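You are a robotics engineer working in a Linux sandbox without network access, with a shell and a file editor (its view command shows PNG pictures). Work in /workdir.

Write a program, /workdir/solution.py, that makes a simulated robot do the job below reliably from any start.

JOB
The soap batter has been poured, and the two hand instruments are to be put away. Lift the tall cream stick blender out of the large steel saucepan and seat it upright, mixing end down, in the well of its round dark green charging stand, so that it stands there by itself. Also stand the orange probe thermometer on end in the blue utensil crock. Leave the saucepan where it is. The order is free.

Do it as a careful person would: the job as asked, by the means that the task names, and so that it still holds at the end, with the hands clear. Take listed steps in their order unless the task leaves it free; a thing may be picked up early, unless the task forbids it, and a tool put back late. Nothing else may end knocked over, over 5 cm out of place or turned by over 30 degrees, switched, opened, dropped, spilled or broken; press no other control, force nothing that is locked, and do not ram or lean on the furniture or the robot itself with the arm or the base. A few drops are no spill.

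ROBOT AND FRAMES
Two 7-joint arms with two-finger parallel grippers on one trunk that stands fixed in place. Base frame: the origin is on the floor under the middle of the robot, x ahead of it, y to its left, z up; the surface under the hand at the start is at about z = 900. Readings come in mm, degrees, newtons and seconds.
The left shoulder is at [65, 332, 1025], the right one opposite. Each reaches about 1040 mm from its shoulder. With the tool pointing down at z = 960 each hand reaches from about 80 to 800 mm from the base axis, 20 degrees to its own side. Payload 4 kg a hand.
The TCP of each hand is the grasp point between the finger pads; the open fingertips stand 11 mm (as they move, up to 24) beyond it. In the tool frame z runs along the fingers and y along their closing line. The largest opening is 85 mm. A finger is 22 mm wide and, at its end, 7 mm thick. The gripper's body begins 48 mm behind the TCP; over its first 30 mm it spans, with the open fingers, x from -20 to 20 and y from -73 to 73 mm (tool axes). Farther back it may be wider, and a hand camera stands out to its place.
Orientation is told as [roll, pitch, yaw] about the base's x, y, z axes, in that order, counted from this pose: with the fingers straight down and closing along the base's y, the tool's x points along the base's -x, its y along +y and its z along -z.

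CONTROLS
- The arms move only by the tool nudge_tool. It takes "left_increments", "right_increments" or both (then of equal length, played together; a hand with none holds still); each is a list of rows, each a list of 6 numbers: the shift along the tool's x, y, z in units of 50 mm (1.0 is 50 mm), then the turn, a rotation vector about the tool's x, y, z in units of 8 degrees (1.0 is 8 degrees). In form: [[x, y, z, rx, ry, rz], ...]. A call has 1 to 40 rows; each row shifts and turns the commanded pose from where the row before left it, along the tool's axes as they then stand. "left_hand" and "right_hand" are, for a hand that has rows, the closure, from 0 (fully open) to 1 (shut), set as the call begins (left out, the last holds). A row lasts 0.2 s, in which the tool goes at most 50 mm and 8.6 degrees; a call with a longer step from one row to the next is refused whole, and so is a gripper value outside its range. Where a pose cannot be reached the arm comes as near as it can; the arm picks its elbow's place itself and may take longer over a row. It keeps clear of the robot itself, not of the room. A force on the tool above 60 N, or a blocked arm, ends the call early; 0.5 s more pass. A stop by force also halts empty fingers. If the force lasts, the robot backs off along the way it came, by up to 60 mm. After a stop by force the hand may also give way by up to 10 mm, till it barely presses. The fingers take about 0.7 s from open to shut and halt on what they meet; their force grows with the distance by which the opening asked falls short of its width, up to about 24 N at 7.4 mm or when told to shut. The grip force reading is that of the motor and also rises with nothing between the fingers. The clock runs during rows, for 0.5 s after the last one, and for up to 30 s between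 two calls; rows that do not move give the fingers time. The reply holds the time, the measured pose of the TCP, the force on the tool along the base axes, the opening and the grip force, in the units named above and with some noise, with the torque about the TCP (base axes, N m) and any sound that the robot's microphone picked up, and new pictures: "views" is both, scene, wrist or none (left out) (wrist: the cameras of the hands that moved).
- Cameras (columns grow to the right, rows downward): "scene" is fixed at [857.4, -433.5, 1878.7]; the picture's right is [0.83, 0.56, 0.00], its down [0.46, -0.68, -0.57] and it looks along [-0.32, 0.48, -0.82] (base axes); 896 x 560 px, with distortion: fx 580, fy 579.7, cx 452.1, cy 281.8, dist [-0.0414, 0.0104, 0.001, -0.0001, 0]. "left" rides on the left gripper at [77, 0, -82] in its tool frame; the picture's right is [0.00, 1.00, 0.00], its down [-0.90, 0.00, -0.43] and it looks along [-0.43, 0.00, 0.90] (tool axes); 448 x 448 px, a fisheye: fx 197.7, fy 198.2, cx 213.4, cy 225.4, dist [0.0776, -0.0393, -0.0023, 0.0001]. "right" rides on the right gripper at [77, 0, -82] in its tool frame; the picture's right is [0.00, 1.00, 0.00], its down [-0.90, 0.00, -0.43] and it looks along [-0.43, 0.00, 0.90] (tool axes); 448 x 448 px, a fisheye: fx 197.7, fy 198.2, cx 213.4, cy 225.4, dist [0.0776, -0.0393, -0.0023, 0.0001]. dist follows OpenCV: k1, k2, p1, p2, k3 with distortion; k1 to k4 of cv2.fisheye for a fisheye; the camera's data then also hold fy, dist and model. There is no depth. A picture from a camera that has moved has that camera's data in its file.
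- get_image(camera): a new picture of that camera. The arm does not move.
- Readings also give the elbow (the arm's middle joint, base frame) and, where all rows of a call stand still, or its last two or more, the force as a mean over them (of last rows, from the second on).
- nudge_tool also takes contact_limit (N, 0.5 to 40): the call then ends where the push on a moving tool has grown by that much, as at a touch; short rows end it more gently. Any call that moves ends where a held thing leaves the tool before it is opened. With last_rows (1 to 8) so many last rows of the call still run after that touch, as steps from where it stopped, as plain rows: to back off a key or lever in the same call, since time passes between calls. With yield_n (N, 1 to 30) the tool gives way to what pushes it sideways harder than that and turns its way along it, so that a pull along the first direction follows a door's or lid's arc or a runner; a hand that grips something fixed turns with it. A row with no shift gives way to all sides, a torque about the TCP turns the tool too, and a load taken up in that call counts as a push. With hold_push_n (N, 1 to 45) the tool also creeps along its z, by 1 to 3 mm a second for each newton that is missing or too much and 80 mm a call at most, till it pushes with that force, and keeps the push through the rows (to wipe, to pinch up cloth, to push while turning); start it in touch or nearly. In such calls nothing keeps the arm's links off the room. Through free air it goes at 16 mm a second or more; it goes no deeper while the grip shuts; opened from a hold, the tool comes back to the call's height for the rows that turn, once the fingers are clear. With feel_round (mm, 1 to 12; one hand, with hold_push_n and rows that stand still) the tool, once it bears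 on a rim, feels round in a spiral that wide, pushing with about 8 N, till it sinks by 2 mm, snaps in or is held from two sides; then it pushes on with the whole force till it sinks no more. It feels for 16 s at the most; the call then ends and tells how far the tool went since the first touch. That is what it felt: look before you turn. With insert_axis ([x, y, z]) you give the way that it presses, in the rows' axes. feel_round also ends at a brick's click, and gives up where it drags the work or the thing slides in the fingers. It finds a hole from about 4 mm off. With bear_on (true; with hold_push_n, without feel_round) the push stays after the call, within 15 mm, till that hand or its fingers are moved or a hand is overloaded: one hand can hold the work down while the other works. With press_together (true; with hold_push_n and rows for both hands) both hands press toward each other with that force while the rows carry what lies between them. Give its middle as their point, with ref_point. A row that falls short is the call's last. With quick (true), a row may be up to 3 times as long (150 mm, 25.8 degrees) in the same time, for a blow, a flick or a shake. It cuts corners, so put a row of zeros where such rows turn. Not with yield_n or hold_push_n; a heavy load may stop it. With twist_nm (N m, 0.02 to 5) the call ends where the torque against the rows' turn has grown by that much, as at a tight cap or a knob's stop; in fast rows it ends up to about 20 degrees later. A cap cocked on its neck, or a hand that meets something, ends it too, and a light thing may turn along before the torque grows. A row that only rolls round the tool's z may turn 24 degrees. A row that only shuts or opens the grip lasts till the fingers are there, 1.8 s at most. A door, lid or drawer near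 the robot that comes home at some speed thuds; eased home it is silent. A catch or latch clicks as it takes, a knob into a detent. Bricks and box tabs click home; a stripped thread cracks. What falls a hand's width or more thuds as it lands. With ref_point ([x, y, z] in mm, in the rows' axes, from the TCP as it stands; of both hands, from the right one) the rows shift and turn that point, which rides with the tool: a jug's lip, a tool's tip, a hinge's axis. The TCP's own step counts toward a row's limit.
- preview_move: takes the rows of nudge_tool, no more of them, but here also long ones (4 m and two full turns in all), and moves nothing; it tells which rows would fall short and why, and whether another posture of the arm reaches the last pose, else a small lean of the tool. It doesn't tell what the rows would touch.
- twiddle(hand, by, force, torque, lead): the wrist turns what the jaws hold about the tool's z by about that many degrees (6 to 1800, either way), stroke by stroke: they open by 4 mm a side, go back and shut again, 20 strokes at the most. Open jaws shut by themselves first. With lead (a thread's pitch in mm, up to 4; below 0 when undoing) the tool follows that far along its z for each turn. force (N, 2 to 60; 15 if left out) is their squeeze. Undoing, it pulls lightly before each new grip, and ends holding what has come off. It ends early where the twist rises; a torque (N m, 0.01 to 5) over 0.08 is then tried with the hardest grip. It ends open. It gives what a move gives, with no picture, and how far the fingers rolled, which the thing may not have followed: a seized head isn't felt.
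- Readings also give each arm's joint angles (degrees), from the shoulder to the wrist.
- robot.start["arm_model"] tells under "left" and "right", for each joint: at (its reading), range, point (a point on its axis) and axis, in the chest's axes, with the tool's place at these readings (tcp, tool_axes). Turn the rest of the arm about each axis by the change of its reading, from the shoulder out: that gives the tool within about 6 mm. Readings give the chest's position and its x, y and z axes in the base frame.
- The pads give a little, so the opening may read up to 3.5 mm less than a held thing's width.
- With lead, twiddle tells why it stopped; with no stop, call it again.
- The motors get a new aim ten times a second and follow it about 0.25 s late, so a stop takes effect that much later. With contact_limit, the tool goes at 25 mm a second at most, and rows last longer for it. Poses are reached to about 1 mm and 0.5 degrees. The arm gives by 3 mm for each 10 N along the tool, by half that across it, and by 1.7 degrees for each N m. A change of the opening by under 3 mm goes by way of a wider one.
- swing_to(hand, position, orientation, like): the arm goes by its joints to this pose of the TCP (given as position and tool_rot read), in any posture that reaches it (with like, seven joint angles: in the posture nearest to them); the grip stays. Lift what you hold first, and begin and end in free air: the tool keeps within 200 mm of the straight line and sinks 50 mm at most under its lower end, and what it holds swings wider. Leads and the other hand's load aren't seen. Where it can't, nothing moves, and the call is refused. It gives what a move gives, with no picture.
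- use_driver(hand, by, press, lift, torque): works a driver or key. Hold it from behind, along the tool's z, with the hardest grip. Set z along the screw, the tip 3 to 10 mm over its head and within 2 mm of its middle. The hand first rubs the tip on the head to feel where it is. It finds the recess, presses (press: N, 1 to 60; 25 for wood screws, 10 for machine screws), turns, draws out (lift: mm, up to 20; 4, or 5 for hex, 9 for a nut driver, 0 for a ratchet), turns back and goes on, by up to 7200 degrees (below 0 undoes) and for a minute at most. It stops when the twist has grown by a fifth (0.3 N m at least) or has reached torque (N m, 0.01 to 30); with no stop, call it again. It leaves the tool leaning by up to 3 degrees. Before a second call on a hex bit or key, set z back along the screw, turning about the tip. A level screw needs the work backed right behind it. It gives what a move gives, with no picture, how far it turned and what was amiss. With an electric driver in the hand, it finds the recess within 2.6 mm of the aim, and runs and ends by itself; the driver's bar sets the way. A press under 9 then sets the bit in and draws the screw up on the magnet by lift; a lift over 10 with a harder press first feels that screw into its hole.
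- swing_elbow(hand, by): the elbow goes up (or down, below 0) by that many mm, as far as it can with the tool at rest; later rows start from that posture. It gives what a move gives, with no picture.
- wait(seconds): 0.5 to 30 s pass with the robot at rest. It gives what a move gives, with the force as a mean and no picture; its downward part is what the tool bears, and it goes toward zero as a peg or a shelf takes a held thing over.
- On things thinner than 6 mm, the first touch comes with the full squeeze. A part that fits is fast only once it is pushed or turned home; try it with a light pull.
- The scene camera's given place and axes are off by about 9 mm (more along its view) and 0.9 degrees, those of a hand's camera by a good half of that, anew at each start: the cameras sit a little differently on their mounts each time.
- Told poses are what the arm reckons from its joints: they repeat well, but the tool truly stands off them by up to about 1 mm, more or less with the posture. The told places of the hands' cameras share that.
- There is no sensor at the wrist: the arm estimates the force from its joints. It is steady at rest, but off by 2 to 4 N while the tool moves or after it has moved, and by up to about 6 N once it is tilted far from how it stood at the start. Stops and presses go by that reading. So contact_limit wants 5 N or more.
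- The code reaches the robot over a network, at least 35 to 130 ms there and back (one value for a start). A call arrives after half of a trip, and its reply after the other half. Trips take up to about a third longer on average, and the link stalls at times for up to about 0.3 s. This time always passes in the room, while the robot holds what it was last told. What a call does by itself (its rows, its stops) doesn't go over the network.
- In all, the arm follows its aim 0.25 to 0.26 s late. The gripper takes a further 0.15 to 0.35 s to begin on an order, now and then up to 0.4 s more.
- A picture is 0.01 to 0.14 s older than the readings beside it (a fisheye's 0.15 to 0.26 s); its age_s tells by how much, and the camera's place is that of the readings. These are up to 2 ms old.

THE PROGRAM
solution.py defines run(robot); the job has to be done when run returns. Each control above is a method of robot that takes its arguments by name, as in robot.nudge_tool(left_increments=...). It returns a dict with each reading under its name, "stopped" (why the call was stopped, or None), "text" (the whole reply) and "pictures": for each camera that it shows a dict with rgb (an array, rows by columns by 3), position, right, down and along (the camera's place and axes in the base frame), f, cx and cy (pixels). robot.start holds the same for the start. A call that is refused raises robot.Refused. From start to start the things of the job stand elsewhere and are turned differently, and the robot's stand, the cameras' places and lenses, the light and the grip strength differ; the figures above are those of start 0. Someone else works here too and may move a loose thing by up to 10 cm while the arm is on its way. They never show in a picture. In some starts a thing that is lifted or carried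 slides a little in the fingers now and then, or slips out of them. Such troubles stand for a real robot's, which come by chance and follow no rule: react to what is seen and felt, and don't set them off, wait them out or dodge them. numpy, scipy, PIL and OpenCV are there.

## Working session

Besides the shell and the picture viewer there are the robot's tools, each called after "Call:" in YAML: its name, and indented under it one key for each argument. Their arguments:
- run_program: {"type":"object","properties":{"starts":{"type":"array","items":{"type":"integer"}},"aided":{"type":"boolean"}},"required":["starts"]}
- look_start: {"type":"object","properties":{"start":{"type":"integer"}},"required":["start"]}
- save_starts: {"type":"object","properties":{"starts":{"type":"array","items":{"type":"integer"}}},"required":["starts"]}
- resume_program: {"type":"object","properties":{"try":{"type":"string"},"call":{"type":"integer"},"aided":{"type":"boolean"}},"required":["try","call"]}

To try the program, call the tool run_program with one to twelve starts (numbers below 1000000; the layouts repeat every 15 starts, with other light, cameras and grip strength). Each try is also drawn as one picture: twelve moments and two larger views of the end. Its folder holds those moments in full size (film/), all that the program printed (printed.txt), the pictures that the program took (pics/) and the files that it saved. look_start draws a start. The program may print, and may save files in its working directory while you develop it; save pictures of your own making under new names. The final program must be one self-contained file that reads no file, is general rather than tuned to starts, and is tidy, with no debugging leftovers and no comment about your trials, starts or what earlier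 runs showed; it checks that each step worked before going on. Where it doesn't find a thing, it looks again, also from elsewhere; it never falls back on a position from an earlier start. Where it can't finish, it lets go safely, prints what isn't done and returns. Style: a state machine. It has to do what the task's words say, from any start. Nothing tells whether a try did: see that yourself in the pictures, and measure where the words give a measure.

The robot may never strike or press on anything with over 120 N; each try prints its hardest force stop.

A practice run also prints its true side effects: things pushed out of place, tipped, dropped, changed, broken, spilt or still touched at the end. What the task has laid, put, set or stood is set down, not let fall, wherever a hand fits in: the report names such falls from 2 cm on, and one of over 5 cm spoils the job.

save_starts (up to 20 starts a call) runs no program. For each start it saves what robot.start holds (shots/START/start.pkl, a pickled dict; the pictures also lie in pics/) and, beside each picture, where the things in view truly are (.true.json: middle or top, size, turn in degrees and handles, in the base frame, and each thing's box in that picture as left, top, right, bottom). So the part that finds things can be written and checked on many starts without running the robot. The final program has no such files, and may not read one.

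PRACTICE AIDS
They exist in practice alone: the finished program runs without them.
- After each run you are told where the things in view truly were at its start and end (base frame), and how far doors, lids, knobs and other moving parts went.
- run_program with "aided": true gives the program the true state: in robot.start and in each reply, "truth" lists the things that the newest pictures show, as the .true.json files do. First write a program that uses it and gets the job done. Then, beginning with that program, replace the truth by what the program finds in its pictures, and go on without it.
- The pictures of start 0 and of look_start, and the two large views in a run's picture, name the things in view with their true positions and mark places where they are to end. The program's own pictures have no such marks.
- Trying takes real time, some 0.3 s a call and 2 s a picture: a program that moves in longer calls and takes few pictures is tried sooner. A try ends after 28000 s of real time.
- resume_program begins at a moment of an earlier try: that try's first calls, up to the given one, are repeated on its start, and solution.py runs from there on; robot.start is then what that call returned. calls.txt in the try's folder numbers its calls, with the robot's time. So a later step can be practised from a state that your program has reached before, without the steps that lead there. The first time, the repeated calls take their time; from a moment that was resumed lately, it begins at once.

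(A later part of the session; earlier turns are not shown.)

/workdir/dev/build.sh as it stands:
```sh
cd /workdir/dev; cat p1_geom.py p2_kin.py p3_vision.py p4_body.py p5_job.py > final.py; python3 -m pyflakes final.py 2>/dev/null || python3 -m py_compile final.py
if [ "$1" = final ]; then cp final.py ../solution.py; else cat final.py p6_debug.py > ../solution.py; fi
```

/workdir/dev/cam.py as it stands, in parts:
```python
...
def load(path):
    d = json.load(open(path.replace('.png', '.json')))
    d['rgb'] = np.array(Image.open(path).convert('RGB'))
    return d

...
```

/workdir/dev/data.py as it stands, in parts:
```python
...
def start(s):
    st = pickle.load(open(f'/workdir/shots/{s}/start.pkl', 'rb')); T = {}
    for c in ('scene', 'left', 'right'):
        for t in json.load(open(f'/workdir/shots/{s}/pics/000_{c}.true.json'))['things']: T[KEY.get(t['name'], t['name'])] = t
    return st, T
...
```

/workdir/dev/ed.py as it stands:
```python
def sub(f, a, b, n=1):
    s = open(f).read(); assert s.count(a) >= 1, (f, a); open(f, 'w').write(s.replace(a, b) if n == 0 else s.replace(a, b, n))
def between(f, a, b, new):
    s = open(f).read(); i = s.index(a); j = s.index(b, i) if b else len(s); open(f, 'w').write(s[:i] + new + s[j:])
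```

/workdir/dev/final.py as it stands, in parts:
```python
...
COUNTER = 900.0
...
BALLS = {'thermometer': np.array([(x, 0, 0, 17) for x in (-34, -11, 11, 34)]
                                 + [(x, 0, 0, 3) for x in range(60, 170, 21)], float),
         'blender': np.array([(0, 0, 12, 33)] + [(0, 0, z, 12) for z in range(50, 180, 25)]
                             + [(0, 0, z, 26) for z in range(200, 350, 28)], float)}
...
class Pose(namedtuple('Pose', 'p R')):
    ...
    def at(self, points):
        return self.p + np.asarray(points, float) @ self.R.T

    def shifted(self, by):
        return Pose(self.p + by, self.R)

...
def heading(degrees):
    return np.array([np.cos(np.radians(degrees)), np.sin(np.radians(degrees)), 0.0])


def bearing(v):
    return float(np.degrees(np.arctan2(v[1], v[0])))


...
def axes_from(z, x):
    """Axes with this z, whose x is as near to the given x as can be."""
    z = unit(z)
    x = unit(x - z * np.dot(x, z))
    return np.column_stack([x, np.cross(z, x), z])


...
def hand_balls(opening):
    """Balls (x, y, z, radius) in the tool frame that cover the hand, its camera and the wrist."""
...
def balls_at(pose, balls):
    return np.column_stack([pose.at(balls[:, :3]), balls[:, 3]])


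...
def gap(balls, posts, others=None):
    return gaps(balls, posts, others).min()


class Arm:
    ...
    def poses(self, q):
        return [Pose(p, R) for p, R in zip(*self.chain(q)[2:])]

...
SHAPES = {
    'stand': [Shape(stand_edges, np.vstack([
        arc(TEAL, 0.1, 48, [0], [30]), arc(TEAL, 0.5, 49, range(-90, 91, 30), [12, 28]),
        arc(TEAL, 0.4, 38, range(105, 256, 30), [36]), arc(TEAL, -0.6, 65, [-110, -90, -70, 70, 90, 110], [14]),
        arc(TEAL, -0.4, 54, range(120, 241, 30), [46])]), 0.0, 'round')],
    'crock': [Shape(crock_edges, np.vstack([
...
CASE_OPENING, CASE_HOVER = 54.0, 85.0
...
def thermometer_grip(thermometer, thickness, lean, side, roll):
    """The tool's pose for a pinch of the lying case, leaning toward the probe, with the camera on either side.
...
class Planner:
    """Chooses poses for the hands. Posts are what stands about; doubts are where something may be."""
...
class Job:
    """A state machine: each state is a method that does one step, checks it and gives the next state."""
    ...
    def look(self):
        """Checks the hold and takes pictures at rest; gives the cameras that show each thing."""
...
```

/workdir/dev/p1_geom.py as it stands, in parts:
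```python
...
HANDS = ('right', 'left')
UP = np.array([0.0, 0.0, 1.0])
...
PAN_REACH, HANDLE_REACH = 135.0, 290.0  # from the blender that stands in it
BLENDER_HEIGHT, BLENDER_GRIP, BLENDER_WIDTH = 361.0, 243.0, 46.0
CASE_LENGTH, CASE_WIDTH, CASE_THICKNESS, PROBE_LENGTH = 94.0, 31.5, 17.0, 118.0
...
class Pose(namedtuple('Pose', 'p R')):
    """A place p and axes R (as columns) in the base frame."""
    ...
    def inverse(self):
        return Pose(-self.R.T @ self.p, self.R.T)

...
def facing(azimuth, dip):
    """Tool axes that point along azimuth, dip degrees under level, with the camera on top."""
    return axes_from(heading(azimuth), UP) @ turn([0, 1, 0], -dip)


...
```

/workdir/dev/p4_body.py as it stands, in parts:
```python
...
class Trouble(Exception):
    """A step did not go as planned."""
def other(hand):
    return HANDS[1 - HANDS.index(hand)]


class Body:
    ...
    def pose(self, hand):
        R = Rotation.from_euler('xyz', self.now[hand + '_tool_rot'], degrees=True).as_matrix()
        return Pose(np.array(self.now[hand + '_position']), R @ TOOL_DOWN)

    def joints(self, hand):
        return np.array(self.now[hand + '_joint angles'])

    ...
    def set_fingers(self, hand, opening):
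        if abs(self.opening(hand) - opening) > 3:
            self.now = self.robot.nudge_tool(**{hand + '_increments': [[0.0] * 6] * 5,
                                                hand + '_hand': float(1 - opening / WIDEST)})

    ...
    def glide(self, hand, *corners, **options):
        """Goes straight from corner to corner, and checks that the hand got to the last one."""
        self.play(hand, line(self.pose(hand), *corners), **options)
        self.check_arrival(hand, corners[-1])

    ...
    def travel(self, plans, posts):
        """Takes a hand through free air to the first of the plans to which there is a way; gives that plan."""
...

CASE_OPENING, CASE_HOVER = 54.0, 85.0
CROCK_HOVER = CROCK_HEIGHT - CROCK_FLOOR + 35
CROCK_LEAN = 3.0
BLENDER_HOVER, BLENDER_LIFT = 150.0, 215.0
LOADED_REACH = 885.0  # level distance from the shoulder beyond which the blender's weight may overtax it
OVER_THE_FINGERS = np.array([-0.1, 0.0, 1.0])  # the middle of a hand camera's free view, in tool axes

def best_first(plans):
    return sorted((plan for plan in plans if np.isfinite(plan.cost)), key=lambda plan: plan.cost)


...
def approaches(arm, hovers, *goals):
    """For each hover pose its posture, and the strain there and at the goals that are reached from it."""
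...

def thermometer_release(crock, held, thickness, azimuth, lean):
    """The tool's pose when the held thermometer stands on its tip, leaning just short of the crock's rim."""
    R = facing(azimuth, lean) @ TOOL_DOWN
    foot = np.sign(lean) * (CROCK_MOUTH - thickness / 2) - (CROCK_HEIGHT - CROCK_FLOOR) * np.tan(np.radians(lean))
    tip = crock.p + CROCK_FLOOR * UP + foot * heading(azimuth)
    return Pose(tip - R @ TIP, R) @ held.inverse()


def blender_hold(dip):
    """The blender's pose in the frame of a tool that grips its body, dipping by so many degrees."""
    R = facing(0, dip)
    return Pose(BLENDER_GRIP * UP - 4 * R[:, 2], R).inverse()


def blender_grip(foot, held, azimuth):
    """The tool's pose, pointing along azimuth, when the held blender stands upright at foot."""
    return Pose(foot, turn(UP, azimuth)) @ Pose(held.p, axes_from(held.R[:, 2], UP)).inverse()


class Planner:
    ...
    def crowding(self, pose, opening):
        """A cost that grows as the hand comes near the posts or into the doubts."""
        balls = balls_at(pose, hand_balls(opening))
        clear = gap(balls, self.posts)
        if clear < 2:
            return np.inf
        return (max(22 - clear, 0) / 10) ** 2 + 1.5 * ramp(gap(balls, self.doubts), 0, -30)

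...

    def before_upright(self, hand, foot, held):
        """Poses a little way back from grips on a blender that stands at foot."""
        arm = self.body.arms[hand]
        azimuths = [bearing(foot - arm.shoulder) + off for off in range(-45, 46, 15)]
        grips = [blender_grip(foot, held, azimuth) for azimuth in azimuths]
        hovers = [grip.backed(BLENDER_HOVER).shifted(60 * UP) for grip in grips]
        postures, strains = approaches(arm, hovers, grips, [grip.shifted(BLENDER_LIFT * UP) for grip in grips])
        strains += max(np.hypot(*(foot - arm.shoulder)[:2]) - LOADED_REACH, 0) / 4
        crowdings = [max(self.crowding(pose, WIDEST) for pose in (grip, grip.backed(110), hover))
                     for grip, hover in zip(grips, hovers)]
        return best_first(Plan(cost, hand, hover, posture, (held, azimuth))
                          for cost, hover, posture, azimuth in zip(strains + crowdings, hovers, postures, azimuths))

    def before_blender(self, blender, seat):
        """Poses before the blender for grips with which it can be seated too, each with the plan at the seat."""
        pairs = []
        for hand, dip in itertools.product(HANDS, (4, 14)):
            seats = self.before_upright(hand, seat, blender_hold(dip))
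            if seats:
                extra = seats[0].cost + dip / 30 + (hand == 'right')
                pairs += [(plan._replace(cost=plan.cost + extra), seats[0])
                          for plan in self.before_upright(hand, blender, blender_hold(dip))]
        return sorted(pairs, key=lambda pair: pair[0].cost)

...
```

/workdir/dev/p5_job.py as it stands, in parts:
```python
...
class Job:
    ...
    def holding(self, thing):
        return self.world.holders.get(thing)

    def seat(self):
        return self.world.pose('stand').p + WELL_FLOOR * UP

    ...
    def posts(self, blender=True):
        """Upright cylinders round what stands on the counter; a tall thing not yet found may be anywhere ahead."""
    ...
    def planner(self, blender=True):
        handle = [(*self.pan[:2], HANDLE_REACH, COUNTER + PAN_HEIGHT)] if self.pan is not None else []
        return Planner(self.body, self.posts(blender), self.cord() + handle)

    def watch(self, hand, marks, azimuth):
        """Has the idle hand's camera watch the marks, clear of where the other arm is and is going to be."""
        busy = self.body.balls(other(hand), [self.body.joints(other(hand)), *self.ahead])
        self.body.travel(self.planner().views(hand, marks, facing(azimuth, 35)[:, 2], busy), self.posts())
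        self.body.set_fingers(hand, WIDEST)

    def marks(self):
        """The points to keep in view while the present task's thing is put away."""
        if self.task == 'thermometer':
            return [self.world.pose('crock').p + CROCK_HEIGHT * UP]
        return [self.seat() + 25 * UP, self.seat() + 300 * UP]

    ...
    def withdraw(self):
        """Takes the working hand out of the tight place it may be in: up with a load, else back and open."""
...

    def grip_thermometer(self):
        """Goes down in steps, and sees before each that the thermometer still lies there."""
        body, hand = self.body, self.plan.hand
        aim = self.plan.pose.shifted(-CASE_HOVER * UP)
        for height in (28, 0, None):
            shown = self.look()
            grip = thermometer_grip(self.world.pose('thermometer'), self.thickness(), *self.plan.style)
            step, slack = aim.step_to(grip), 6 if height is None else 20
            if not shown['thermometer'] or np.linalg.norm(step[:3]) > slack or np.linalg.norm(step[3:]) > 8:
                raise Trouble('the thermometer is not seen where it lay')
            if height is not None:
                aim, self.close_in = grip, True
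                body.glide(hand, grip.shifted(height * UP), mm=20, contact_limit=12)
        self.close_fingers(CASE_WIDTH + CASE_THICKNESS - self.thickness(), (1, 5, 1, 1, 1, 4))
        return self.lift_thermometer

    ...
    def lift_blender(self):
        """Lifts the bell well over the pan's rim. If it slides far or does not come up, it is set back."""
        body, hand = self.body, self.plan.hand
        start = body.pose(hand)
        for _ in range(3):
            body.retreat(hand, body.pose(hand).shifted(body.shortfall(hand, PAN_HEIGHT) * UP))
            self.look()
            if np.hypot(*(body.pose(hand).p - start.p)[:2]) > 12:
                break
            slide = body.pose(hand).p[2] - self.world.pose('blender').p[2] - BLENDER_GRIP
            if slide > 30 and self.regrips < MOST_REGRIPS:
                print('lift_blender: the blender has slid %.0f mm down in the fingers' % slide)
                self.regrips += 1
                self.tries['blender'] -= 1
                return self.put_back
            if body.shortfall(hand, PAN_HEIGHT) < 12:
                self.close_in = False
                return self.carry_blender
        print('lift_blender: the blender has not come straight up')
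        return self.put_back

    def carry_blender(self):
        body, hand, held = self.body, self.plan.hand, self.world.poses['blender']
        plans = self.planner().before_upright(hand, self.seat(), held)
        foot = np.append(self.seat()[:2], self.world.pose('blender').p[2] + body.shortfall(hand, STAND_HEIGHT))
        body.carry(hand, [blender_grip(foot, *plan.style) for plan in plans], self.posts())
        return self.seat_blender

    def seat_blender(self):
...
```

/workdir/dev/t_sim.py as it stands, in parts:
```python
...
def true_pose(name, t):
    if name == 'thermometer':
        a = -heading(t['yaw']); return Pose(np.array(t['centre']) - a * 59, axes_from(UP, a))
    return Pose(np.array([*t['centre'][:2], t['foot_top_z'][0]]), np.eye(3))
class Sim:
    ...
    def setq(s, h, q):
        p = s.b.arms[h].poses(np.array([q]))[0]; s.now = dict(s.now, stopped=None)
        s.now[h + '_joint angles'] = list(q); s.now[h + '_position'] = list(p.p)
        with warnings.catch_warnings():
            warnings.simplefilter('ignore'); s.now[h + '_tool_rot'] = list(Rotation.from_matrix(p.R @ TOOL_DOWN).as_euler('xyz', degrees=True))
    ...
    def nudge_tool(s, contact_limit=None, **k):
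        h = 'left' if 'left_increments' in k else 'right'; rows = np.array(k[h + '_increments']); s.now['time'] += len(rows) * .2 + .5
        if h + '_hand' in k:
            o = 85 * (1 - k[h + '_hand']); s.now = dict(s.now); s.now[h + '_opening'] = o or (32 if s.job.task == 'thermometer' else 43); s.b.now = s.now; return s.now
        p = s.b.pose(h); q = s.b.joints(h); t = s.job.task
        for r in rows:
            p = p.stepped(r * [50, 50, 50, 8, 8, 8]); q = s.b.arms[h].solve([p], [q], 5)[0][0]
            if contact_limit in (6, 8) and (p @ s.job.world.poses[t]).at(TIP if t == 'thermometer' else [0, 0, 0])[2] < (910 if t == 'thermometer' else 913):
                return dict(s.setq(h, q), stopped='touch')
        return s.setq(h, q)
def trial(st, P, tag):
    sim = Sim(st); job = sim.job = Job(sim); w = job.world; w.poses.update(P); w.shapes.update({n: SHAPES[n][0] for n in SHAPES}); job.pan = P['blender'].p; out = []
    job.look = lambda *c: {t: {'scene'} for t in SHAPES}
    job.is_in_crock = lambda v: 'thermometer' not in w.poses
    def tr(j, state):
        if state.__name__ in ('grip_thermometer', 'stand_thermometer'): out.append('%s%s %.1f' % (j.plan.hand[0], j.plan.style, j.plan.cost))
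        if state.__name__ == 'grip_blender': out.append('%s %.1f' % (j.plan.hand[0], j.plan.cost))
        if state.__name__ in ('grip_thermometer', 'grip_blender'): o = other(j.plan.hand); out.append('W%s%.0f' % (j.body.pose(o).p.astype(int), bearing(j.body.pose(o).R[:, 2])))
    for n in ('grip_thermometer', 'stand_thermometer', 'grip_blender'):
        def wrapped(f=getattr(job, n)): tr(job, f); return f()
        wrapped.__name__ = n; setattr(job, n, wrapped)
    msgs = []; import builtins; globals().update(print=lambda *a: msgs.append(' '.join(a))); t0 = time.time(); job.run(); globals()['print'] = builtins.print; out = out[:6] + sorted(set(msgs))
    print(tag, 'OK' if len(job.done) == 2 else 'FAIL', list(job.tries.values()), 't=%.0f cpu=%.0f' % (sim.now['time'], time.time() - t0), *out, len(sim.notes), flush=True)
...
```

```bash
cd /workdir/dev; cat > /tmp/q.py <<'E'
from ed import *
sub('p1_geom.py', "BLENDER_HEIGHT, BLENDER_GRIP, BLENDER_WIDTH = 361.0, 243.0, 46.0", "BLENDER_HEIGHT, BLENDER_WIDTH = 361.0, 46.0")
sub('p4_body.py', "BLENDER_HOVER, BLENDER_LIFT = 150.0, 215.0\n", "BLENDER_HOVER, BLENDER_LIFT = 150.0, 215.0\nLOW_GRIP, HIGH_GRIP = 243.0, 290.0  # the low one leaves the blender more room to slide, the high one clears more\n")
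between('p4_body.py', "def blender_hold(dip):", "def blender_grip(", '''def blender_hold(height, dip):
    """The blender's pose in the frame of a tool that grips its body at that height, dipping by so many degrees."""
    R = facing(0, dip)
    return Pose(height * UP - 4 * R[:, 2], R).inverse()


''')
between('p4_body.py', "        for hand, dip in itertools.product(HANDS, (4, 14)):", "        return sorted(pairs", '''        for hand, height, dip in itertools.product(HANDS, (LOW_GRIP, HIGH_GRIP), (4, 14)):
            held = blender_hold(height, dip)
            seats = self.before_upright(hand, seat, held)
            if seats:
                extra = seats[0].cost + dip / 30 + (hand == 'right') + 6 * (height == HIGH_GRIP)
                pairs += [(plan._replace(cost=plan.cost + extra), seats[0])
                          for plan in self.before_upright(hand, blender, held)]
''')
sub('p5_job.py', "            slide = body.pose(hand).p[2] - self.world.pose('blender').p[2] - BLENDER_GRIP\n", "            slide = (body.pose(hand).p - start.p)[2] - (self.world.pose('blender').p - self.source.p)[2]\n")
sub('p5_job.py', """        plans = self.planner().before_upright(hand, self.seat(), held)
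""", """        plans = self.planner().before_upright(hand, self.seat(), held)
        if not plans:
            print('carry_blender: the stand cannot be reached with this grip')
            return self.put_back
""")
E
python3 - < /tmp/q.py; sh build.sh; cat > /tmp/q.py <<'E'
import sys; sys.argv=['x']
exec(open('t_sim.py').read())
st, T = data.start(8); P = {n: true_pose(n, T[n]) for n in SHAPES}
P['crock'] = Pose(np.array([620,-78,900.]), np.eye(3))
trial(st, P, '3008')
E
python3 - < /tmp/q.py; nproc
```

```text
3008 OK [1, 1] t=91 cpu=6 r(30, 1, 0) 3.6 W[ 494  180 1160]-83 r(80, 3.0) 1.2 l 6.5 W[ 535 -399 1245]32 11
2
```

```bash
cd /workdir/dev; cat > t_sweep.py <<'E'
import sys; todo=[int(a) for a in sys.argv[1:]]; sys.argv=['x']
exec(open('t_sim.py').read())
for s in todo:
    st, T = data.start(s); P0 = {n: true_pose(n, T[n]) for n in SHAPES}
    for n in ('crock', 'stand'):
        for a in range(0, 360, 45):
            for mm in (100, 70, 45):
                Q = dict(P0); d = mm * heading(a); Q[n] = Pose(P0[n].p + d, P0[n].R)
                ps = [(*Q['crock'].p[:2], 60, 1060), (*Q['stand'].p[:2], 56, 940), (*Q['blender'].p[:2], 100, 1026)]
                if gap(balls_at(Q['thermometer'], BALLS['thermometer']), ps) > 8 and all(np.hypot(x[0] - y[0], x[1] - y[1]) > x[2] + y[2] + 5 for x, y in itertools.combinations(ps, 2)) and Q[n].p[0] > P0['stand'].p[0] - 290:
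                    trial(st, Q, '%d %s %d %d' % (s, n, a, mm)); break
E
(OMP_NUM_THREADS=1 python3 t_sweep.py 0 2 4 6 8 10 12 14 > /tmp/s1.txt 2>&1 & OMP_NUM_THREADS=1 python3 t_sweep.py 1 3 5 7 9 11 13 > /tmp/s2.txt 2>&1; wait); cat /tmp/s1.txt /tmp/s2.txt | wc -l; cat /tmp/s1.txt /tmp/s2.txt | grep -v 'OK \[1, 1\]' | cut -c1-330
```

```text
Still running in the background as job /tmp/bash_jobs.1000/883e966ba452 (pid 8142).
```

```bash
cat /tmp/bash_jobs.1000/883e966ba452/stdout
```

```text
144
10 crock 225 100 FAIL [1, 1] t=53 cpu=6 l 0.6 W[ 555 -277 1205]49 Not done: the thermometer is not standing in the crock look_closer: no grip on the thermometer can be reached 6
12 crock 225 45 FAIL [1, 1] t=59 cpu=5 l 2.0 W[ 588 -498 1195]43 Not done: the thermometer is not standing in the crock look_closer: no grip on the thermometer can be reached 7
Traceback (most recent call last):
  File "/workdir/dev/t_sweep.py", line 11, in <module>
    trial(st, Q, '%d %s %d %d' % (s, n, a, mm)); break
    ~~~~~^^^^^^^^^^^^^^^^^^^^^^^^^^^^^^^^^^^^^^
  File "<string>", line 44, in trial
  File "<string>", line 1096, in run
  File "<string>", line 1235, in take_stock
  File "<string>", line 1219, in is_seated
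  File "<string>", line 592, in pose
KeyError: 'blender'
```

```bash
cd /workdir/dev; tail -n 12 /tmp/s2.txt | head -3 | cut -c1-200; python3 - <<'E'
from ed import *
sub('t_sim.py', "    job.look = lambda *c: {t: {'scene'} for t in SHAPES}\n", "    def look():\n        for n in SHAPES:\n            if n not in w.poses and n not in job.lifted: w.poses[n] = P[n]; w.shapes[n] = SHAPES[n][0]\n        return {t: {'scene'} for t in SHAPES}\n    job.look = look\n")
E
cat > /tmp/q.py <<'E'
import sys; sys.argv=['x']
exec(open('t_sim.py').read())
for s, mm in ((10,100),(12,45)):
    st, T = data.start(s); P = {n: true_pose(n, T[n]) for n in SHAPES}
    P['crock'] = P['crock'].shifted(mm*heading(225))
    th = P['thermometer']; print(s, th.p, bearing(th.R[:,0]), 'crock in thermo frame', th.inverse().at(P['crock'].p), 'stand', th.inverse().at(P['stand'].p))
    sim = Sim(st); job = Job(sim); w = job.world; w.poses.update(P); job.pan = P['blender'].p
    pl = job.planner()
    for side in (-1, 1):
      for roll in (0,-10,10,-20,20,-30,30):
        print(side, roll, np.array([gap(balls_at(thermometer_grip(th, 17, lean, side, roll), hand_balls(CASE_OPENING)), pl.posts) for lean in range(-20,51,10)]))
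E
python3 - < /tmp/q.py
```

```text
1 stand 225 100 OK [1, 1] t=93 cpu=5 r(0, 1, 0) 5.1 W[ 587  257 1214]-66 r(80, -3.0) 2.8 l 1.1 W[ 365 -343 1174]45 10
1 stand 270 100 OK [1, 1] t=92 cpu=5 r(0, 1, 0) 5.1 W[ 587  257 1214]-66 r(80, -3.0) 2.8 l 4.8 W[ 553 -495 1156]46 10
Traceback (most recent call last):
10 [433.6 -31.  909. ] -43.99999999999999 crock in thermo frame [ 2.  98.3 -9. ] stand [191.7 149.   -9. ]
-1 0 [-31.8 -32.4 -31.2 -24.2 -16.  -12.8  -9.3  -5.9]
-1 -10 [-45.6 -46.7 -45.1 -35.3 -23.5 -17.4 -13.3  -9.1]
-1 10 [-15.9 -16.2 -14.9 -11.5  -9.3  -6.7  -4.   -1.4]
-1 -20 [-56.3 -58.5 -55.6 -42.  -28.8 -20.5 -15.8 -11. ]
-1 20 [-7.1 -6.  -4.7 -3.1 -1.3  0.7  2.6  3. ]
-1 -30 [-62.2 -65.9 -65.  -50.6 -46.3 -33.2 -17.  -11.8]
-1 30 [1.9 3.4 4.6 5.2 5.7 5.8 5.2 4.6]
1 0 [-31.8 -32.4 -31.2 -24.2 -16.  -12.8  -9.3  -5.9]
1 -10 [-45.6 -46.7 -45.1 -35.3 -23.5 -17.4 -13.3  -9.1]
1 10 [-15.9 -16.2 -14.9 -11.5  -9.3  -6.7  -4.   -1.4]
1 -20 [-56.3 -58.5 -55.6 -42.  -29.5 -32.3 -27.6 -12.4]
1 20 [-7.1 -6.  -4.7 -3.1 -1.3  0.7  2.6  3. ]
1 -30 [-62.2 -65.9 -65.  -50.6 -42.7 -37.7 -36.6 -25.6]
1 30 [1.9 3.4 4.6 5.2 5.7 5.8 5.2 4.6]
12 [ 465.2 -258.1  909. ] 5.000000000000002 crock in thermo frame [-11.6  85.7  -9. ] stand [258.9 -21.5  -9. ]
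-1 0 [-37.2 -44.5 -45.2 -42.1 -34.  -30.4 -27.5 -24.3]
-1 -10 [-46.2 -58.4 -59.9 -53.9 -42.  -35.4 -31.6 -27.6]
-1 10 [-26.8 -28.2 -28.5 -26.9 -25.7 -24.  -21.9 -19.6]
-1 -20 [-52.6 -64.3 -67.8 -57.6 -47.3 -38.7 -34.3 -29.6]
-1 20 [-18.2 -18.  -18.2 -17.9 -17.2 -16.2 -14.9 -13.6]
-1 -30 [-56.1 -65.1 -65.  -65.1 -52.6 -51.7 -35.5 -30.3]
-1 30 [ -9.9  -9.3  -8.8  -8.6  -9.2  -9.7 -10.2 -10.7]
1 0 [-37.2 -44.5 -45.2 -42.1 -34.  -30.4 -27.5 -24.3]
1 -10 [-46.2 -58.4 -59.9 -53.9 -42.  -35.4 -31.6 -27.6]
1 10 [-26.8 -28.2 -28.5 -26.9 -25.7 -24.  -21.9 -19.6]
1 -20 [-52.6 -64.3 -67.8 -57.6 -47.3 -38.7 -34.3 -30.9]
1 20 [-18.2 -18.  -18.2 -17.9 -17.2 -16.2 -14.9 -13.6]
1 -30 [-56.1 -65.1 -65.  -65.1 -49.9 -40.5 -36.6 -39.3]
1 30 [ -9.9  -9.3  -8.8  -8.6  -9.2  -9.7 -10.2 -10.7]
```

```bash
cd /workdir/dev; cat > /tmp/q.py <<'E'
import sys; sys.argv=['x']
exec(open('t_sim.py').read())
import glob
seen=set()
for f in sorted(glob.glob('/workdir/runs/*/log.pkl')):
    try: L = pickle.load(open(f,'rb'))
    except Exception as e: continue
    s = int(f.split('_start')[1].split('/')[0]); st, T = data.start(s % 15); P = {n: true_pose(n, T[n]) for n in SHAPES}
    for i, l in enumerate(L):
        if 'holders' not in l: break
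        if l['holders'].get('thermometer') and i:
            prev = L[i-1]['poses']; th = Pose(*prev['thermometer']); out=[]
            last = L[-1]['poses']
            for n, src in (('thermometer', prev), ('crock', last), ('stand', last)):
                if n in src:
                    d = src[n][0][:2] - P[n].p[:2]
                    if np.linalg.norm(d) > 18: out.append('%s %s |%.0f|' % (n[:2], d.astype(int), np.linalg.norm(d)))
            if out and s not in seen:
                seen.add(s); print(f.split('/')[3], s%15, *out, 'case-crock %.0f' % np.hypot(*(th.p - last['crock'][0])[:2]), 'turn %.0f' % ((bearing(th.R[:,0]) - bearing(P['thermometer'].R[:,0]) + 180) % 360 - 180))
            break
print(len({f.split('_start')[1] for f in glob.glob('/workdir/runs/*/log.pkl')}))
for s in range(15):
    st, T = data.start(s); P = {n: true_pose(n, T[n]) for n in SHAPES}; print(s, '%.0f' % np.hypot(*(P['thermometer'].p - P['crock'].p)[:2]), end='; ')
E
python3 - < /tmp/q.py
```

```text
012_start6 6 th [  5 -98] |99| case-crock 413 turn -3
013_start10 10 th [-24 -70] |75| case-crock 266 turn -8
013_start2 2 th [-51 -65] |84| case-crock 525 turn -5
013_start9 9 th [-3 21] |21| case-crock 608 turn -4
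017_start113 8 th [ 16 -63] |66| case-crock 234 turn 1
017_start116 11 th [-46 -54] |71| case-crock 499 turn 15
017_start117 12 th [ 31 -57] |66| case-crock 174 turn -2
017_start122 2 th [ 54 -72] |91| case-crock 480 turn 1
018_start124 4 th [-15  52] |55| case-crock 246 turn 0
018_start127 7 th [-5 98] |99| case-crock 210 turn 7
018_start129 9 th [-51 -65] |83| case-crock 688 turn -10
018_start132 12 th [-37   7] |38| case-crock 118 turn -11
020_start110 5 th [-19 -81] |84| case-crock 679 turn -13
020_start130 10 th [-35  43] |57| case-crock 200 turn -4
020_start2013 3 th [  9 -91] |92| case-crock 403 turn 4
020_start2019 9 th [-74  21] |78| case-crock 597 turn -30
021_start16 1 th [  36 -139] |145| case-crock 486 turn -37
021_start18 3 th [68 37] |78| case-crock 260 turn -13
021_start24 9 cr [-14 -77] |79| case-crock 558 turn -0
021_start39 9 th [17 19] |26| case-crock 614 turn -32
63
0 396; 1 340; 2 442; 3 329; 4 228; 5 605; 6 325; 7 308; 8 180; 9 628; 10 198; 11 426; 12 117; 13 437; 14 589; 
```

```bash
cd /workdir/dev; cat > t_sweep.py <<'E'
import sys; things=sys.argv[1].split(','); todo=[int(a) for a in sys.argv[2:]]; sys.argv=['x']
exec(open('t_sim.py').read())
for s in todo:
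    st, T = data.start(s); P0 = {n: true_pose(n, T[n]) for n in SHAPES}
    for n in things:
        for a in range(0, 360, 45):
            for mm in (90, 65, 45):
                Q = dict(P0); d = mm * heading(a); Q[n] = Pose(P0[n].p + d, P0[n].R)
                ps = [(*Q['crock'].p[:2], 60, 1060), (*Q['stand'].p[:2], 56, 940), (*Q['blender'].p[:2], 100, 1026)]
                if gap(balls_at(Q['thermometer'], BALLS['thermometer']), ps) > 8 and all(np.hypot(x[0] - y[0], x[1] - y[1]) > x[2] + y[2] + 5 for x, y in itertools.combinations(ps, 2)) and Q[n].p[0] > P0['stand'].p[0] - 290:
                    trial(st, Q, '%d %s %d %d' % (s, n, a, mm)); break
E
(OMP_NUM_THREADS=1 python3 t_sweep.py thermometer 0 1 2 3 4 5 6 7 8 9 10 11 12 13 14 > /tmp/s1.txt 2>&1 & OMP_NUM_THREADS=1 python3 t_sweep.py crock,stand 1 3 5 7 9 11 13 > /tmp/s2.txt 2>&1; wait); cat /tmp/s1.txt /tmp/s2.txt | wc -l; cat /tmp/s1.txt /tmp/s2.txt | grep -v 'OK \[1, 1\]' | cut -c1-330
```

```text
Still running in the background as job /tmp/bash_jobs.1000/f2f559c10ce9 (pid 8249).
```

```bash
tail -n +23 /tmp/bash_jobs.1000/f2f559c10ce9/stdout; cat /tmp/s1.txt /tmp/s2.txt | wc -l; cat /tmp/s1.txt /tmp/s2.txt | grep -v 'OK \[1, 1\]' | cut -c1-330
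```

```text
217
7 thermometer 45 65 FAIL [8, 1] t=92 cpu=22 l 0.2 W[ 409 -366 1183]50 Not done: the thermometer is not standing in the crock look_closer: no grip on the thermometer can be reached 19
12 thermometer 45 45 FAIL [8, 1] t=109 cpu=27 l 2.0 W[ 499 -405 1191]43 Not done: the thermometer is not standing in the crock look_closer: no grip on the thermometer can be reached 22
1 stand 315 90 FAIL [1, 8] t=80 cpu=10 r(0, 1, 0) 5.1 W[ 587  257 1214]-66 r(80, -3.0) 2.8 Not done: the blender is not seated in its stand look_closer: no grip on the blender can be reached 18
5 crock 180 90 OK [3, 1] t=124 cpu=8 r(30, 1, 0) 2.1 W[ 422  393 1125]-71 r(0, -3.0) 1.2 l 0.8 W[ 458 -274 1259]51 carry_thermometer: the right hand did not get to its goal (out of reach) 20
7 stand 225 65 FAIL [8, 1] t=107 cpu=21 l 0.2 W[ 409 -366 1183]50 Not done: the thermometer is not standing in the crock look_closer: no grip on the thermometer can be reached 23
```

```bash
cd /workdir/dev; cat > /tmp/q.py <<'E'
import sys; sys.argv=['x']
exec(open('t_sim.py').read())
for s, mm in ((7,65),(12,45)):
    st, T = data.start(s); P = {n: true_pose(n, T[n]) for n in SHAPES}
    P['thermometer'] = P['thermometer'].shifted(mm*heading(45))
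    th = P['thermometer']; print(s, th.p, bearing(th.R[:,0]), 'crock in thermo frame', th.inverse().at(P['crock'].p), 'stand', th.inverse().at(P['stand'].p))
    sim = Sim(st); job = Job(sim); w = job.world; w.poses.update(P); job.pan = P['blender'].p
    pl = job.planner()
    for side in (1,):
      for roll in (0,-10,10,-20,20):
        print(side, roll, np.array([gap(balls_at(thermometer_grip(th, 17, lean, side, roll), hand_balls(CASE_OPENING)), pl.posts) for lean in range(-20,51,10)]))
E
python3 - < /tmp/q.py; sed -n '/^def crock_edges/,/^def blender_edges/p' p3_vision.py; sed -n '/^class World/,$p' p3_vision.py
```

```text
7 [ 586.9 -159.1  909. ] -87.00000000000001 crock in thermo frame [-264.   -67.1   -9. ] stand [ 2.5 88.1 -9. ]
1 0 [-4.7 -4.3 -3.7 -3.7 -3.6 -4.1 -4.  -8.5]
1 -10 [-7.1 -7.1 -6.7 -5.9 -6.9 -9.4 -6.3 -9.1]
1 10 [ -3.5  -3.4  -3.2  -3.   -2.7  -2.5  -2.2 -13.7]
1 -20 [-12.2 -11.1 -11.3 -11.1 -12.2 -12.5 -10.5 -11.3]
1 20 [ -2.4  -2.   -1.7  -1.3  -0.9  -0.5  -0.1 -20.4]
12 [ 497.  -226.3  909. ] 5.000000000000002 crock in thermo frame [-11.6  85.7  -9. ] stand [224.4 -50.4  -9. ]
1 0 [-37.2 -44.5 -45.2 -42.1 -34.  -30.4 -27.5 -24.3]
1 -10 [-46.2 -58.4 -59.9 -53.9 -42.  -35.4 -31.6 -27.6]
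1 10 [-26.8 -28.2 -28.5 -26.9 -25.7 -24.  -21.9 -19.6]
1 -20 [-52.6 -64.3 -67.8 -57.6 -47.3 -38.7 -34.3 -30.9]
1 20 [-18.2 -18.  -18.2 -17.9 -17.2 -16.2 -14.9 -13.6]
def crock_edges(eye):
    return [ring(eye, 158.5, 60, (1, 0.5), (-1, 1), BLUE), flanks(eye, (25, 58.4), (130, 58.6), 8, BLUE),
            flanks(eye, (149, 61.5), (155, 61.5), 2, BLUE)]


def blender_edges(eye):
class World:
    """The things' poses and the cameras' mount errors, kept in one Kalman filter.

    A held thing's pose is kept in its hand's frame. Errors are steps in each pose's own axes.
    """

    def __init__(self, body):
        self.body = body
        self.slots = {name: slice(6 * i, 6 * i + 6) for i, name in enumerate(CAMERAS + tuple(SHAPES))}
        self.covariance = np.zeros((6 * len(self.slots),) * 2)
        self.poses, self.shapes, self.holders, self.pictures = {}, {}, {}, {}
        self.handled = {}  # for each thing that a hand has held, the way its x last pointed
        for camera in CAMERAS:
            self.place(camera, ORIGIN, [5, 5, 13] + [0.65] * 3 if camera == 'scene' else [3, 3, 7] + [0.35] * 3)

    def pose(self, thing):
        hand = self.holders.get(thing)
        return self.body.pose(hand) @ self.poses[thing] if hand else self.poses[thing]

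    def place(self, name, pose, errors):
        slot = self.slots[name]
        self.poses[name] = pose
        self.covariance[slot] = self.covariance[:, slot] = 0
        self.loosen(name, ORIGIN.spread(errors))

    def loosen(self, name, spread):
        self.covariance[self.slots[name], self.slots[name]] += spread

    def doubt(self):
        """Allows for it that the things on the counter have been nudged."""
        for thing in SHAPES:
            if not self.holders.get(thing):
                self.loosen(thing, ORIGIN.spread([4, 4, 0, 0, 0, 3 * (thing == 'thermometer')]))

    def forget(self, thing):
        self.poses.pop(thing, None)

    def hand_over(self, thing, hand, errors):
        """Notes that the hand has taken the thing or, with None, that it was let go."""
        pose = self.pose(thing)
        self.poses[thing] = self.body.pose(hand).inverse() @ pose if hand else pose
        self.holders[thing], self.handled[thing] = hand, pose.R[:, 0]
        self.loosen(thing, ORIGIN.spread(errors))

    def held_fits(self, picture, thing):
        """Fits of a held thing in the picture, each with its shape and quality."""
        shape, held = self.shapes[thing], self.poses[thing]
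        for guess in slid_poses(self.body.pose(self.holders[thing]), held, thing):
            fit = fit_edges(picture, shape, guess, held.spread([5, 3, 4, 1, 3, 2]))
            if fit and fit.met > 0.55:
                yield shape, fit, fit.met ** 2
            if not fit or fit.met > 0.7:
                return

    def resting_fits(self, picture, thing):
        """Fits of a thing that stands or lies, near where it was if that is known."""
        last = self.poses.get(thing)
        low, high = (last.p - 140, last.p + 140) if last else ((250, -750), (1050, 750))
        guesses = [(self.shapes[thing], last, 0, search) for search in (2, 7)] if last else []
        for shape in SHAPES[thing] if thing in self.handled else SHAPES[thing][:1]:
            height = last.p[2] if last and shape.kind == 'round' else COUNTER + shape.height
            found = likely_poses(picture, shape, *resting_poses(shape, low, high, height))
            guesses += [(shape, guess, score, 7) for guess, score in found]
        for shape, guess, score, search in guesses:
            if last and shape.kind == 'round':
                guess = Pose(guess.p, axes_from(guess.R[:, 2], last.R[:, 0]))
            if last and shape is self.shapes[thing] and np.linalg.norm(guess.p - last.p) < 25:
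                score = max(score, 0.6)
            play = ORIGIN.spread(search * np.array([1.4, 1.4, 0.9, 0.15, 0.15, 0.15 if shape.kind == 'round' else 1.4]))
            fit = fit_edges(picture, shape, guess, play, search)
            if fit and shape.kind == 'blank':
                lead = probe_strength(picture, fit.pose) - probe_strength(picture, fit.pose @ END_FOR_END)
                if lead + 0.12 * fit.pose.R[:, 0] @ self.handled[thing] < 0:
                    fit = fit_edges(picture, shape, fit.pose @ END_FOR_END, play)
            if fit and fit.met > 0.35 and score * fit.met > 0.25:
                yield shape, fit, score * fit.met * (0.85 if shape.kind == 'blank' else 1)

    def compare(self, thing, sighting):
        """What the sighting differs by from the belief, how that hangs on the errors, and its covariance."""
        expected = (sighting.told @ self.poses[sighting.camera]).inverse() @ self.pose(thing)
        H = np.zeros((6, len(self.covariance)))
        H[:, self.slots[thing]] = np.eye(6)
        H[:, self.slots[sighting.camera]] = -sighting.relative.transfer()
        miss = expected.step_to(sighting.relative) + sighting.fit.rest
        return miss, H, H @ self.covariance @ H.T + sighting.fit.spread

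    def agrees(self, thing, sighting):
        if thing not in self.poses or sighting.shape is not self.shapes[thing]:
            return False
        miss, _, spread = self.compare(thing, sighting)
        return miss @ np.linalg.solve(spread, miss) < 25

    def fuse(self, thing, sighting):
        """Takes the sighting in, with less weight if it is hard to believe."""
        miss, H, spread = self.compare(thing, sighting)
        spread = spread * max(miss @ np.linalg.solve(spread, miss) / 10, 1) ** 2
        gain = np.linalg.solve(spread, H @ self.covariance).T
        self.covariance -= gain @ spread @ gain.T
        for name, pose in self.poses.items():
            self.poses[name] = pose.stepped((gain @ miss)[self.slots[name]])

    def restart(self, thing, sighting):
        """Takes the thing to be where this sighting puts it, whatever was believed."""
        pose, shape, hand = sighting.fit.pose, sighting.shape, self.holders.get(thing)
        self.shapes[thing] = shape
        if hand:
            self.place(thing, self.body.pose(hand).inverse() @ pose, [1, 1, 1, 1, 1, 1])
            self.loosen(thing, self.poses[thing].spread([20, 3, 20, 1, 20, 1]))
        else:
            level = Pose(np.append(pose.p[:2], COUNTER + shape.height), axes_from(UP, pose.R[:, 0]))
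            height, yaw = 6 if thing == 'blender' else 0.7, 0.1 if shape.kind == 'round' else 20
            self.place(thing, level, [50, 50, height, 0.3, 0.3, yaw])

    def see(self, pictures, things):
        """Takes in new pictures; gives the cameras that show each of the things."""
        screens = np.vstack([self.body.bare_balls(hand) for hand in HANDS])
        if 'blender' in self.poses:
            screens = np.vstack([screens, balls_at(self.pose('blender'), BALLS['blender'][:4])])
        self.pictures = {camera: Picture(data, self.poses[camera], screens) for camera, data in pictures.items()}
        shown = {}
        for thing in things:
            if self.holders.get(thing):
                slide = ORIGIN.spread(np.append(7 * LENGTHWISE[thing], np.zeros(3)))
                self.loosen(thing, self.poses[thing].spread(CREEP) + slide)
            fits = self.held_fits if self.holders.get(thing) else self.resting_fits
            found = [Sighting(camera, picture.told, picture.pose.inverse() @ fit.pose, shape, fit, quality)
                     for camera, picture in self.pictures.items() for shape, fit, quality in fits(picture, thing)]
            found.sort(key=lambda sighting: -sighting.quality - 0.25 * self.agrees(thing, sighting))
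            if found and not self.agrees(thing, found[0]) and found[0].quality > 0.4:
                self.restart(thing, found[0])
            shown[thing] = set()
            for sighting in found:
                if sighting.camera not in shown[thing] and self.agrees(thing, sighting):
                    self.fuse(thing, sighting)
                    shown[thing].add(sighting.camera)
        return shown
```

```bash
cd /workdir/dev; cat > /tmp/q.py <<'E'
from ed import *
sub('p4_body.py', "CASE_OPENING, CASE_HOVER = 54.0, 85.0\n", "CASE_OPENING, PROBE_OPENING, CASE_HOVER = 54.0, 24.0, 85.0\n")
sub('p4_body.py', "def thermometer_release(", '''def probe_grip(thermometer, along, side):
    """The tool's pose, pointing down, for a pinch of the probe at so far from the middle of the lying case."""
    spot = thermometer.at([along, 0, 0])
    return Pose(np.append(spot[:2], COUNTER + 26.5), axes_from(-UP, side * thermometer.R[:, 0]))


def thermometer_release(''')
sub('p4_body.py', "    def before_upright(self, hand, foot, held):", '''    def way_out(self, thermometer):
        """The shift, never toward the counter's near edge, that gives a hemmed-in case the most room, if any."""
        def room(shift, balls=BALLS['thermometer']):
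            return gap(balls_at(thermometer.shifted(shift), balls), self.posts)

        case, least = BALLS['thermometer'][:4], min(room(0), 8)
        shifts = [60 * heading(azimuth) for azimuth in range(-90, 91, 15)]
        shifts = [shift for shift in shifts if min(room(shift * t) for t in (0.3, 0.6, 1)) >= least]
        return max(shifts, key=lambda shift: room(shift, case)) if shifts and room(0, case) < 70 else None

    def over_probe(self, thermometer, shift):
        """Poses over the probe for pinches with which the thermometer can be drawn along by the shift."""
        plans, styles = [], list(itertools.product((80, 110, 140), (-1, 1)))
        grips = [probe_grip(thermometer, *style) for style in styles]
        hovers, ends = ([grip.shifted(by) for grip in grips] for by in (CASE_HOVER * UP, shift))
        costs = [self.crowding(grip, PROBE_OPENING) + self.crowding(end, CASE_OPENING) + style[0] / 100
                 for grip, end, style in zip(grips, ends, styles)]
        for hand in HANDS:
            postures, strains = approaches(self.body.arms[hand], hovers, grips, ends)
            plans += map(Plan, strains + costs, itertools.repeat(hand), hovers, postures, styles)
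        return best_first(plans)

    def before_upright(self, hand, foot, held):''')
sub('p5_job.py', """        if not plans:
            return self.look_closer
        hand, idle = plans[0].hand, other(plans[0].hand)
""", """        if not plans:
            return self.look_closer if self.tries['thermometer'] % 2 else self.free_thermometer
        hand, idle = plans[0].hand, other(plans[0].hand)
""")
sub('p5_job.py', "    def grip_thermometer(self):", '''    def free_thermometer(self):
        """Draws the thermometer by its probe away from what leaves the hand no room at its case."""
        body, planner, thermometer = self.body, self.planner(), self.world.pose('thermometer')
        shift = planner.way_out(thermometer)
        plans = [] if shift is None else planner.over_probe(thermometer, shift)
        if not plans:
            return self.look_closer
        hand, self.ahead = plans[0].hand, [plans[0].posture]
        self.watch(other(hand), self.marks(), -70 if hand == 'right' else 70)
        body.set_fingers(hand, PROBE_OPENING)
        self.plan = body.travel([plan for plan in plans if plan.hand == hand], self.posts())
        shown = self.look()
        grip = probe_grip(self.world.pose('thermometer'), *self.plan.style)
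        if not shown['thermometer'] or np.linalg.norm(grip.p + CASE_HOVER * UP - self.plan.pose.p) > 20:
            raise Trouble('the thermometer is not seen where it lay')
        self.close_in = True
        body.glide(hand, grip.shifted(28 * UP), grip, mm=20, contact_limit=12)
        body.set_fingers(hand, 0)
        body.glide(hand, grip.shifted(shift), mm=10, contact_limit=12)
        self.withdraw()
        return self.take_stock

    def grip_thermometer(self):''')
sub('t_sim.py', "        p = s.b.pose(h); q = s.b.joints(h); t = s.job.task\n", "        p = s.b.pose(h); q = s.b.joints(h); t = s.job.task; p0 = p\n")
sub('t_sim.py', "        return s.setq(h, q)\ndef trial", "        if t == 'thermometer' and s.now[h + '_opening'] == 32 and not s.job.holding(t): s.job.world.poses[t] = s.P[t] = s.job.world.poses[t].shifted(p.p - p0.p); print('dragged', str((p.p - p0.p).astype(int)), h, str(s.job.plan.style))\n        return s.setq(h, q)\ndef trial")
sub('t_sim.py', "w = job.world; w.poses.update(P);", "w = job.world; sim.P = P; w.poses.update(P);")
E
python3 - < /tmp/q.py; sh build.sh; cat > /tmp/q.py <<'E'
import sys; sys.argv=['x']
exec(open('t_sim.py').read())
for s, n, a, mm in ((7,'thermometer',45,65),(12,'thermometer',45,45),(10,'crock',225,100),(12,'thermometer',90,38),(8,'thermometer',45,85),(10,'thermometer',45,100)):
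    st, T = data.start(s); P = {n: true_pose(n, T[n]) for n in SHAPES}
    P[n] = P[n].shifted(mm*heading(a)); trial(st, P, s)
E
python3 - < /tmp/q.py
```

```text
7 OK [3, 1] t=132 cpu=10 r(20, 1, 10) 6.4 W[ 521  344 1131]-73 r(100, -3.0) 1.9 l 0.6 W[ 461 -372 1259]24 dragged [  0 -60   0] right (80, 1) look_closer: no grip on the thermometer can be reached 17
12 FAIL [8, 1] t=109 cpu=23 l 2.0 W[ 499 -405 1191]43 Not done: the thermometer is not standing in the crock look_closer: no grip on the thermometer can be reached 22
10 OK [3, 1] t=138 cpu=13 r(40, 1, 0) 4.0 W[ 510  301 1230]-57 r(60, 3.0) 1.1 l 2.0 W[ 496 -314 1159]60 dragged [  0 -59   0] left (110, 1) look_closer: no grip on the thermometer can be reached 20
12 OK [3, 1] t=126 cpu=13 r(20, 1, 0) 2.3 W[ 466  177 1201]-63 r(340, -3.0) 2.0 l 2.6 W[ 550 -446 1193]52 dragged [  0 -60   0] right (140, 1) look_closer: no grip on the thermometer can be reached 16
8 OK [3, 1] t=121 cpu=13 r(0, 1, 0) 5.2 W[ 460  227 1218]-37 r(340, -3.0) 2.9 l 2.1 W[ 431 -248 1269]29 dragged [  0 -60   0] right (140, 1) look_closer: no grip on the thermometer can be reached 15
10 OK [3, 1] t=126 cpu=14 r(40, 1, 0) 4.5 W[ 521  344 1131]-73 r(80, 3.0) 0.9 l 2.0 W[ 498 -374 1252]56 dragged [  0 -59   0] left (80, 1) look_closer: no grip on the thermometer can be reached 17
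```

```bash
cd /workdir/dev; python3 - <<'E'
from ed import *
sub('p4_body.py', "for azimuth in range(-90, 91, 15)]", "for azimuth in range(-105, 106, 15)]")
sub('p4_body.py', "The shift, never toward the counter's near edge, that gives a hemmed-in case the most room, if any.", "The shift, hardly toward the counter's near edge, that gives a hemmed-in case the most room, if any.")
E
sh build.sh; python3 - < /tmp/q.py | cut -c1-200; cat p7_inject.py | head -30
cat > x_drag.py <<'E'

# experiment: first drag the thermometer up to the crock; then take the blender high
_way, _reach = Planner.way_out, Job.reach_thermometer
STAGE = [0]
def way_out(self, th):
    if STAGE[0] != 1: return _way(self, th)
    STAGE[0] = 2
    crock = JOB[0].world.pose('crock').p; d = (crock - th.p) * [1, 1, 0]; n = np.linalg.norm(d)
    return d / n * min(n - 90, 110)
def reach(self):
    JOB[:] = [self]
    if STAGE[0] == 0:
        STAGE[0] = 1; return self.free_thermometer
    return _reach(self)
JOB = []; reach.__name__ = 'reach_thermometer'
Planner.way_out, Job.reach_thermometer = way_out, reach
LOW_GRIP = HIGH_GRIP
E
cat final.py p6_debug.py x_drag.py > ../solution.py
```

```text
7 OK [3, 1] t=125 cpu=12 r(10, 1, 10) 5.3 W[ 520  294 1164]-57 r(100, -3.0) 2.2 l 0.6 W[ 509 -461 1208]41 dragged [-15 -57   0] right (80, 1) look_closer: no grip on the thermometer can be reached 16
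12 OK [3, 1] t=111 cpu=14 r(20, 1, 0) 2.2 W[ 368  153 1310]-43 r(80, -3.0) 2.0 l 2.6 W[ 485 -401 1226]40 dragged [-15 -57   0] right (110, 1) look_closer: no grip on the thermometer can be reached 13
10 OK [3, 1] t=133 cpu=15 r(30, 1, 0) 2.5 W[ 452  205 1137]-87 r(80, -3.0) 1.6 l 2.0 W[ 567 -332 1265]62 dragged [-15 -57   0] left (110, 1) look_closer: no grip on the thermometer can be reached 19
12 OK [3, 1] t=126 cpu=14 r(20, 1, 0) 2.3 W[ 466  177 1201]-63 r(340, -3.0) 2.0 l 2.6 W[ 550 -446 1193]52 dragged [  0 -60   0] right (140, 1) look_closer: no grip on the thermometer can be reached 16
8 OK [3, 1] t=125 cpu=13 r(0, 1, 0) 5.1 W[ 541  181 1129]-75 r(340, -3.0) 2.8 l 2.1 W[ 525 -283 1223]47 dragged [-15 -57   0] right (140, 1) look_closer: no grip on the thermometer can be reached 16
10 OK [3, 1] t=123 cpu=13 r(20, -1, 0) 3.5 W[ 396  344 1157]-56 r(340, 3.0) 1.8 l 2.0 W[ 567 -332 1265]62 dragged [-15 -57   0] left (80, 1) look_closer: no grip on the thermometer can be reached 15

INJECT = {'stand_thermometer': 2, 'seat_blender': 2}
def FAULT(job, shown):
    import sys
    caller = sys._getframe(2).f_code.co_name
    if caller in INJECT:
        INJECT[caller] -= 1
        if INJECT[caller] == 0: raise Trouble('forced setback')
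WRAP(Job, 'look', after=FAULT)
```

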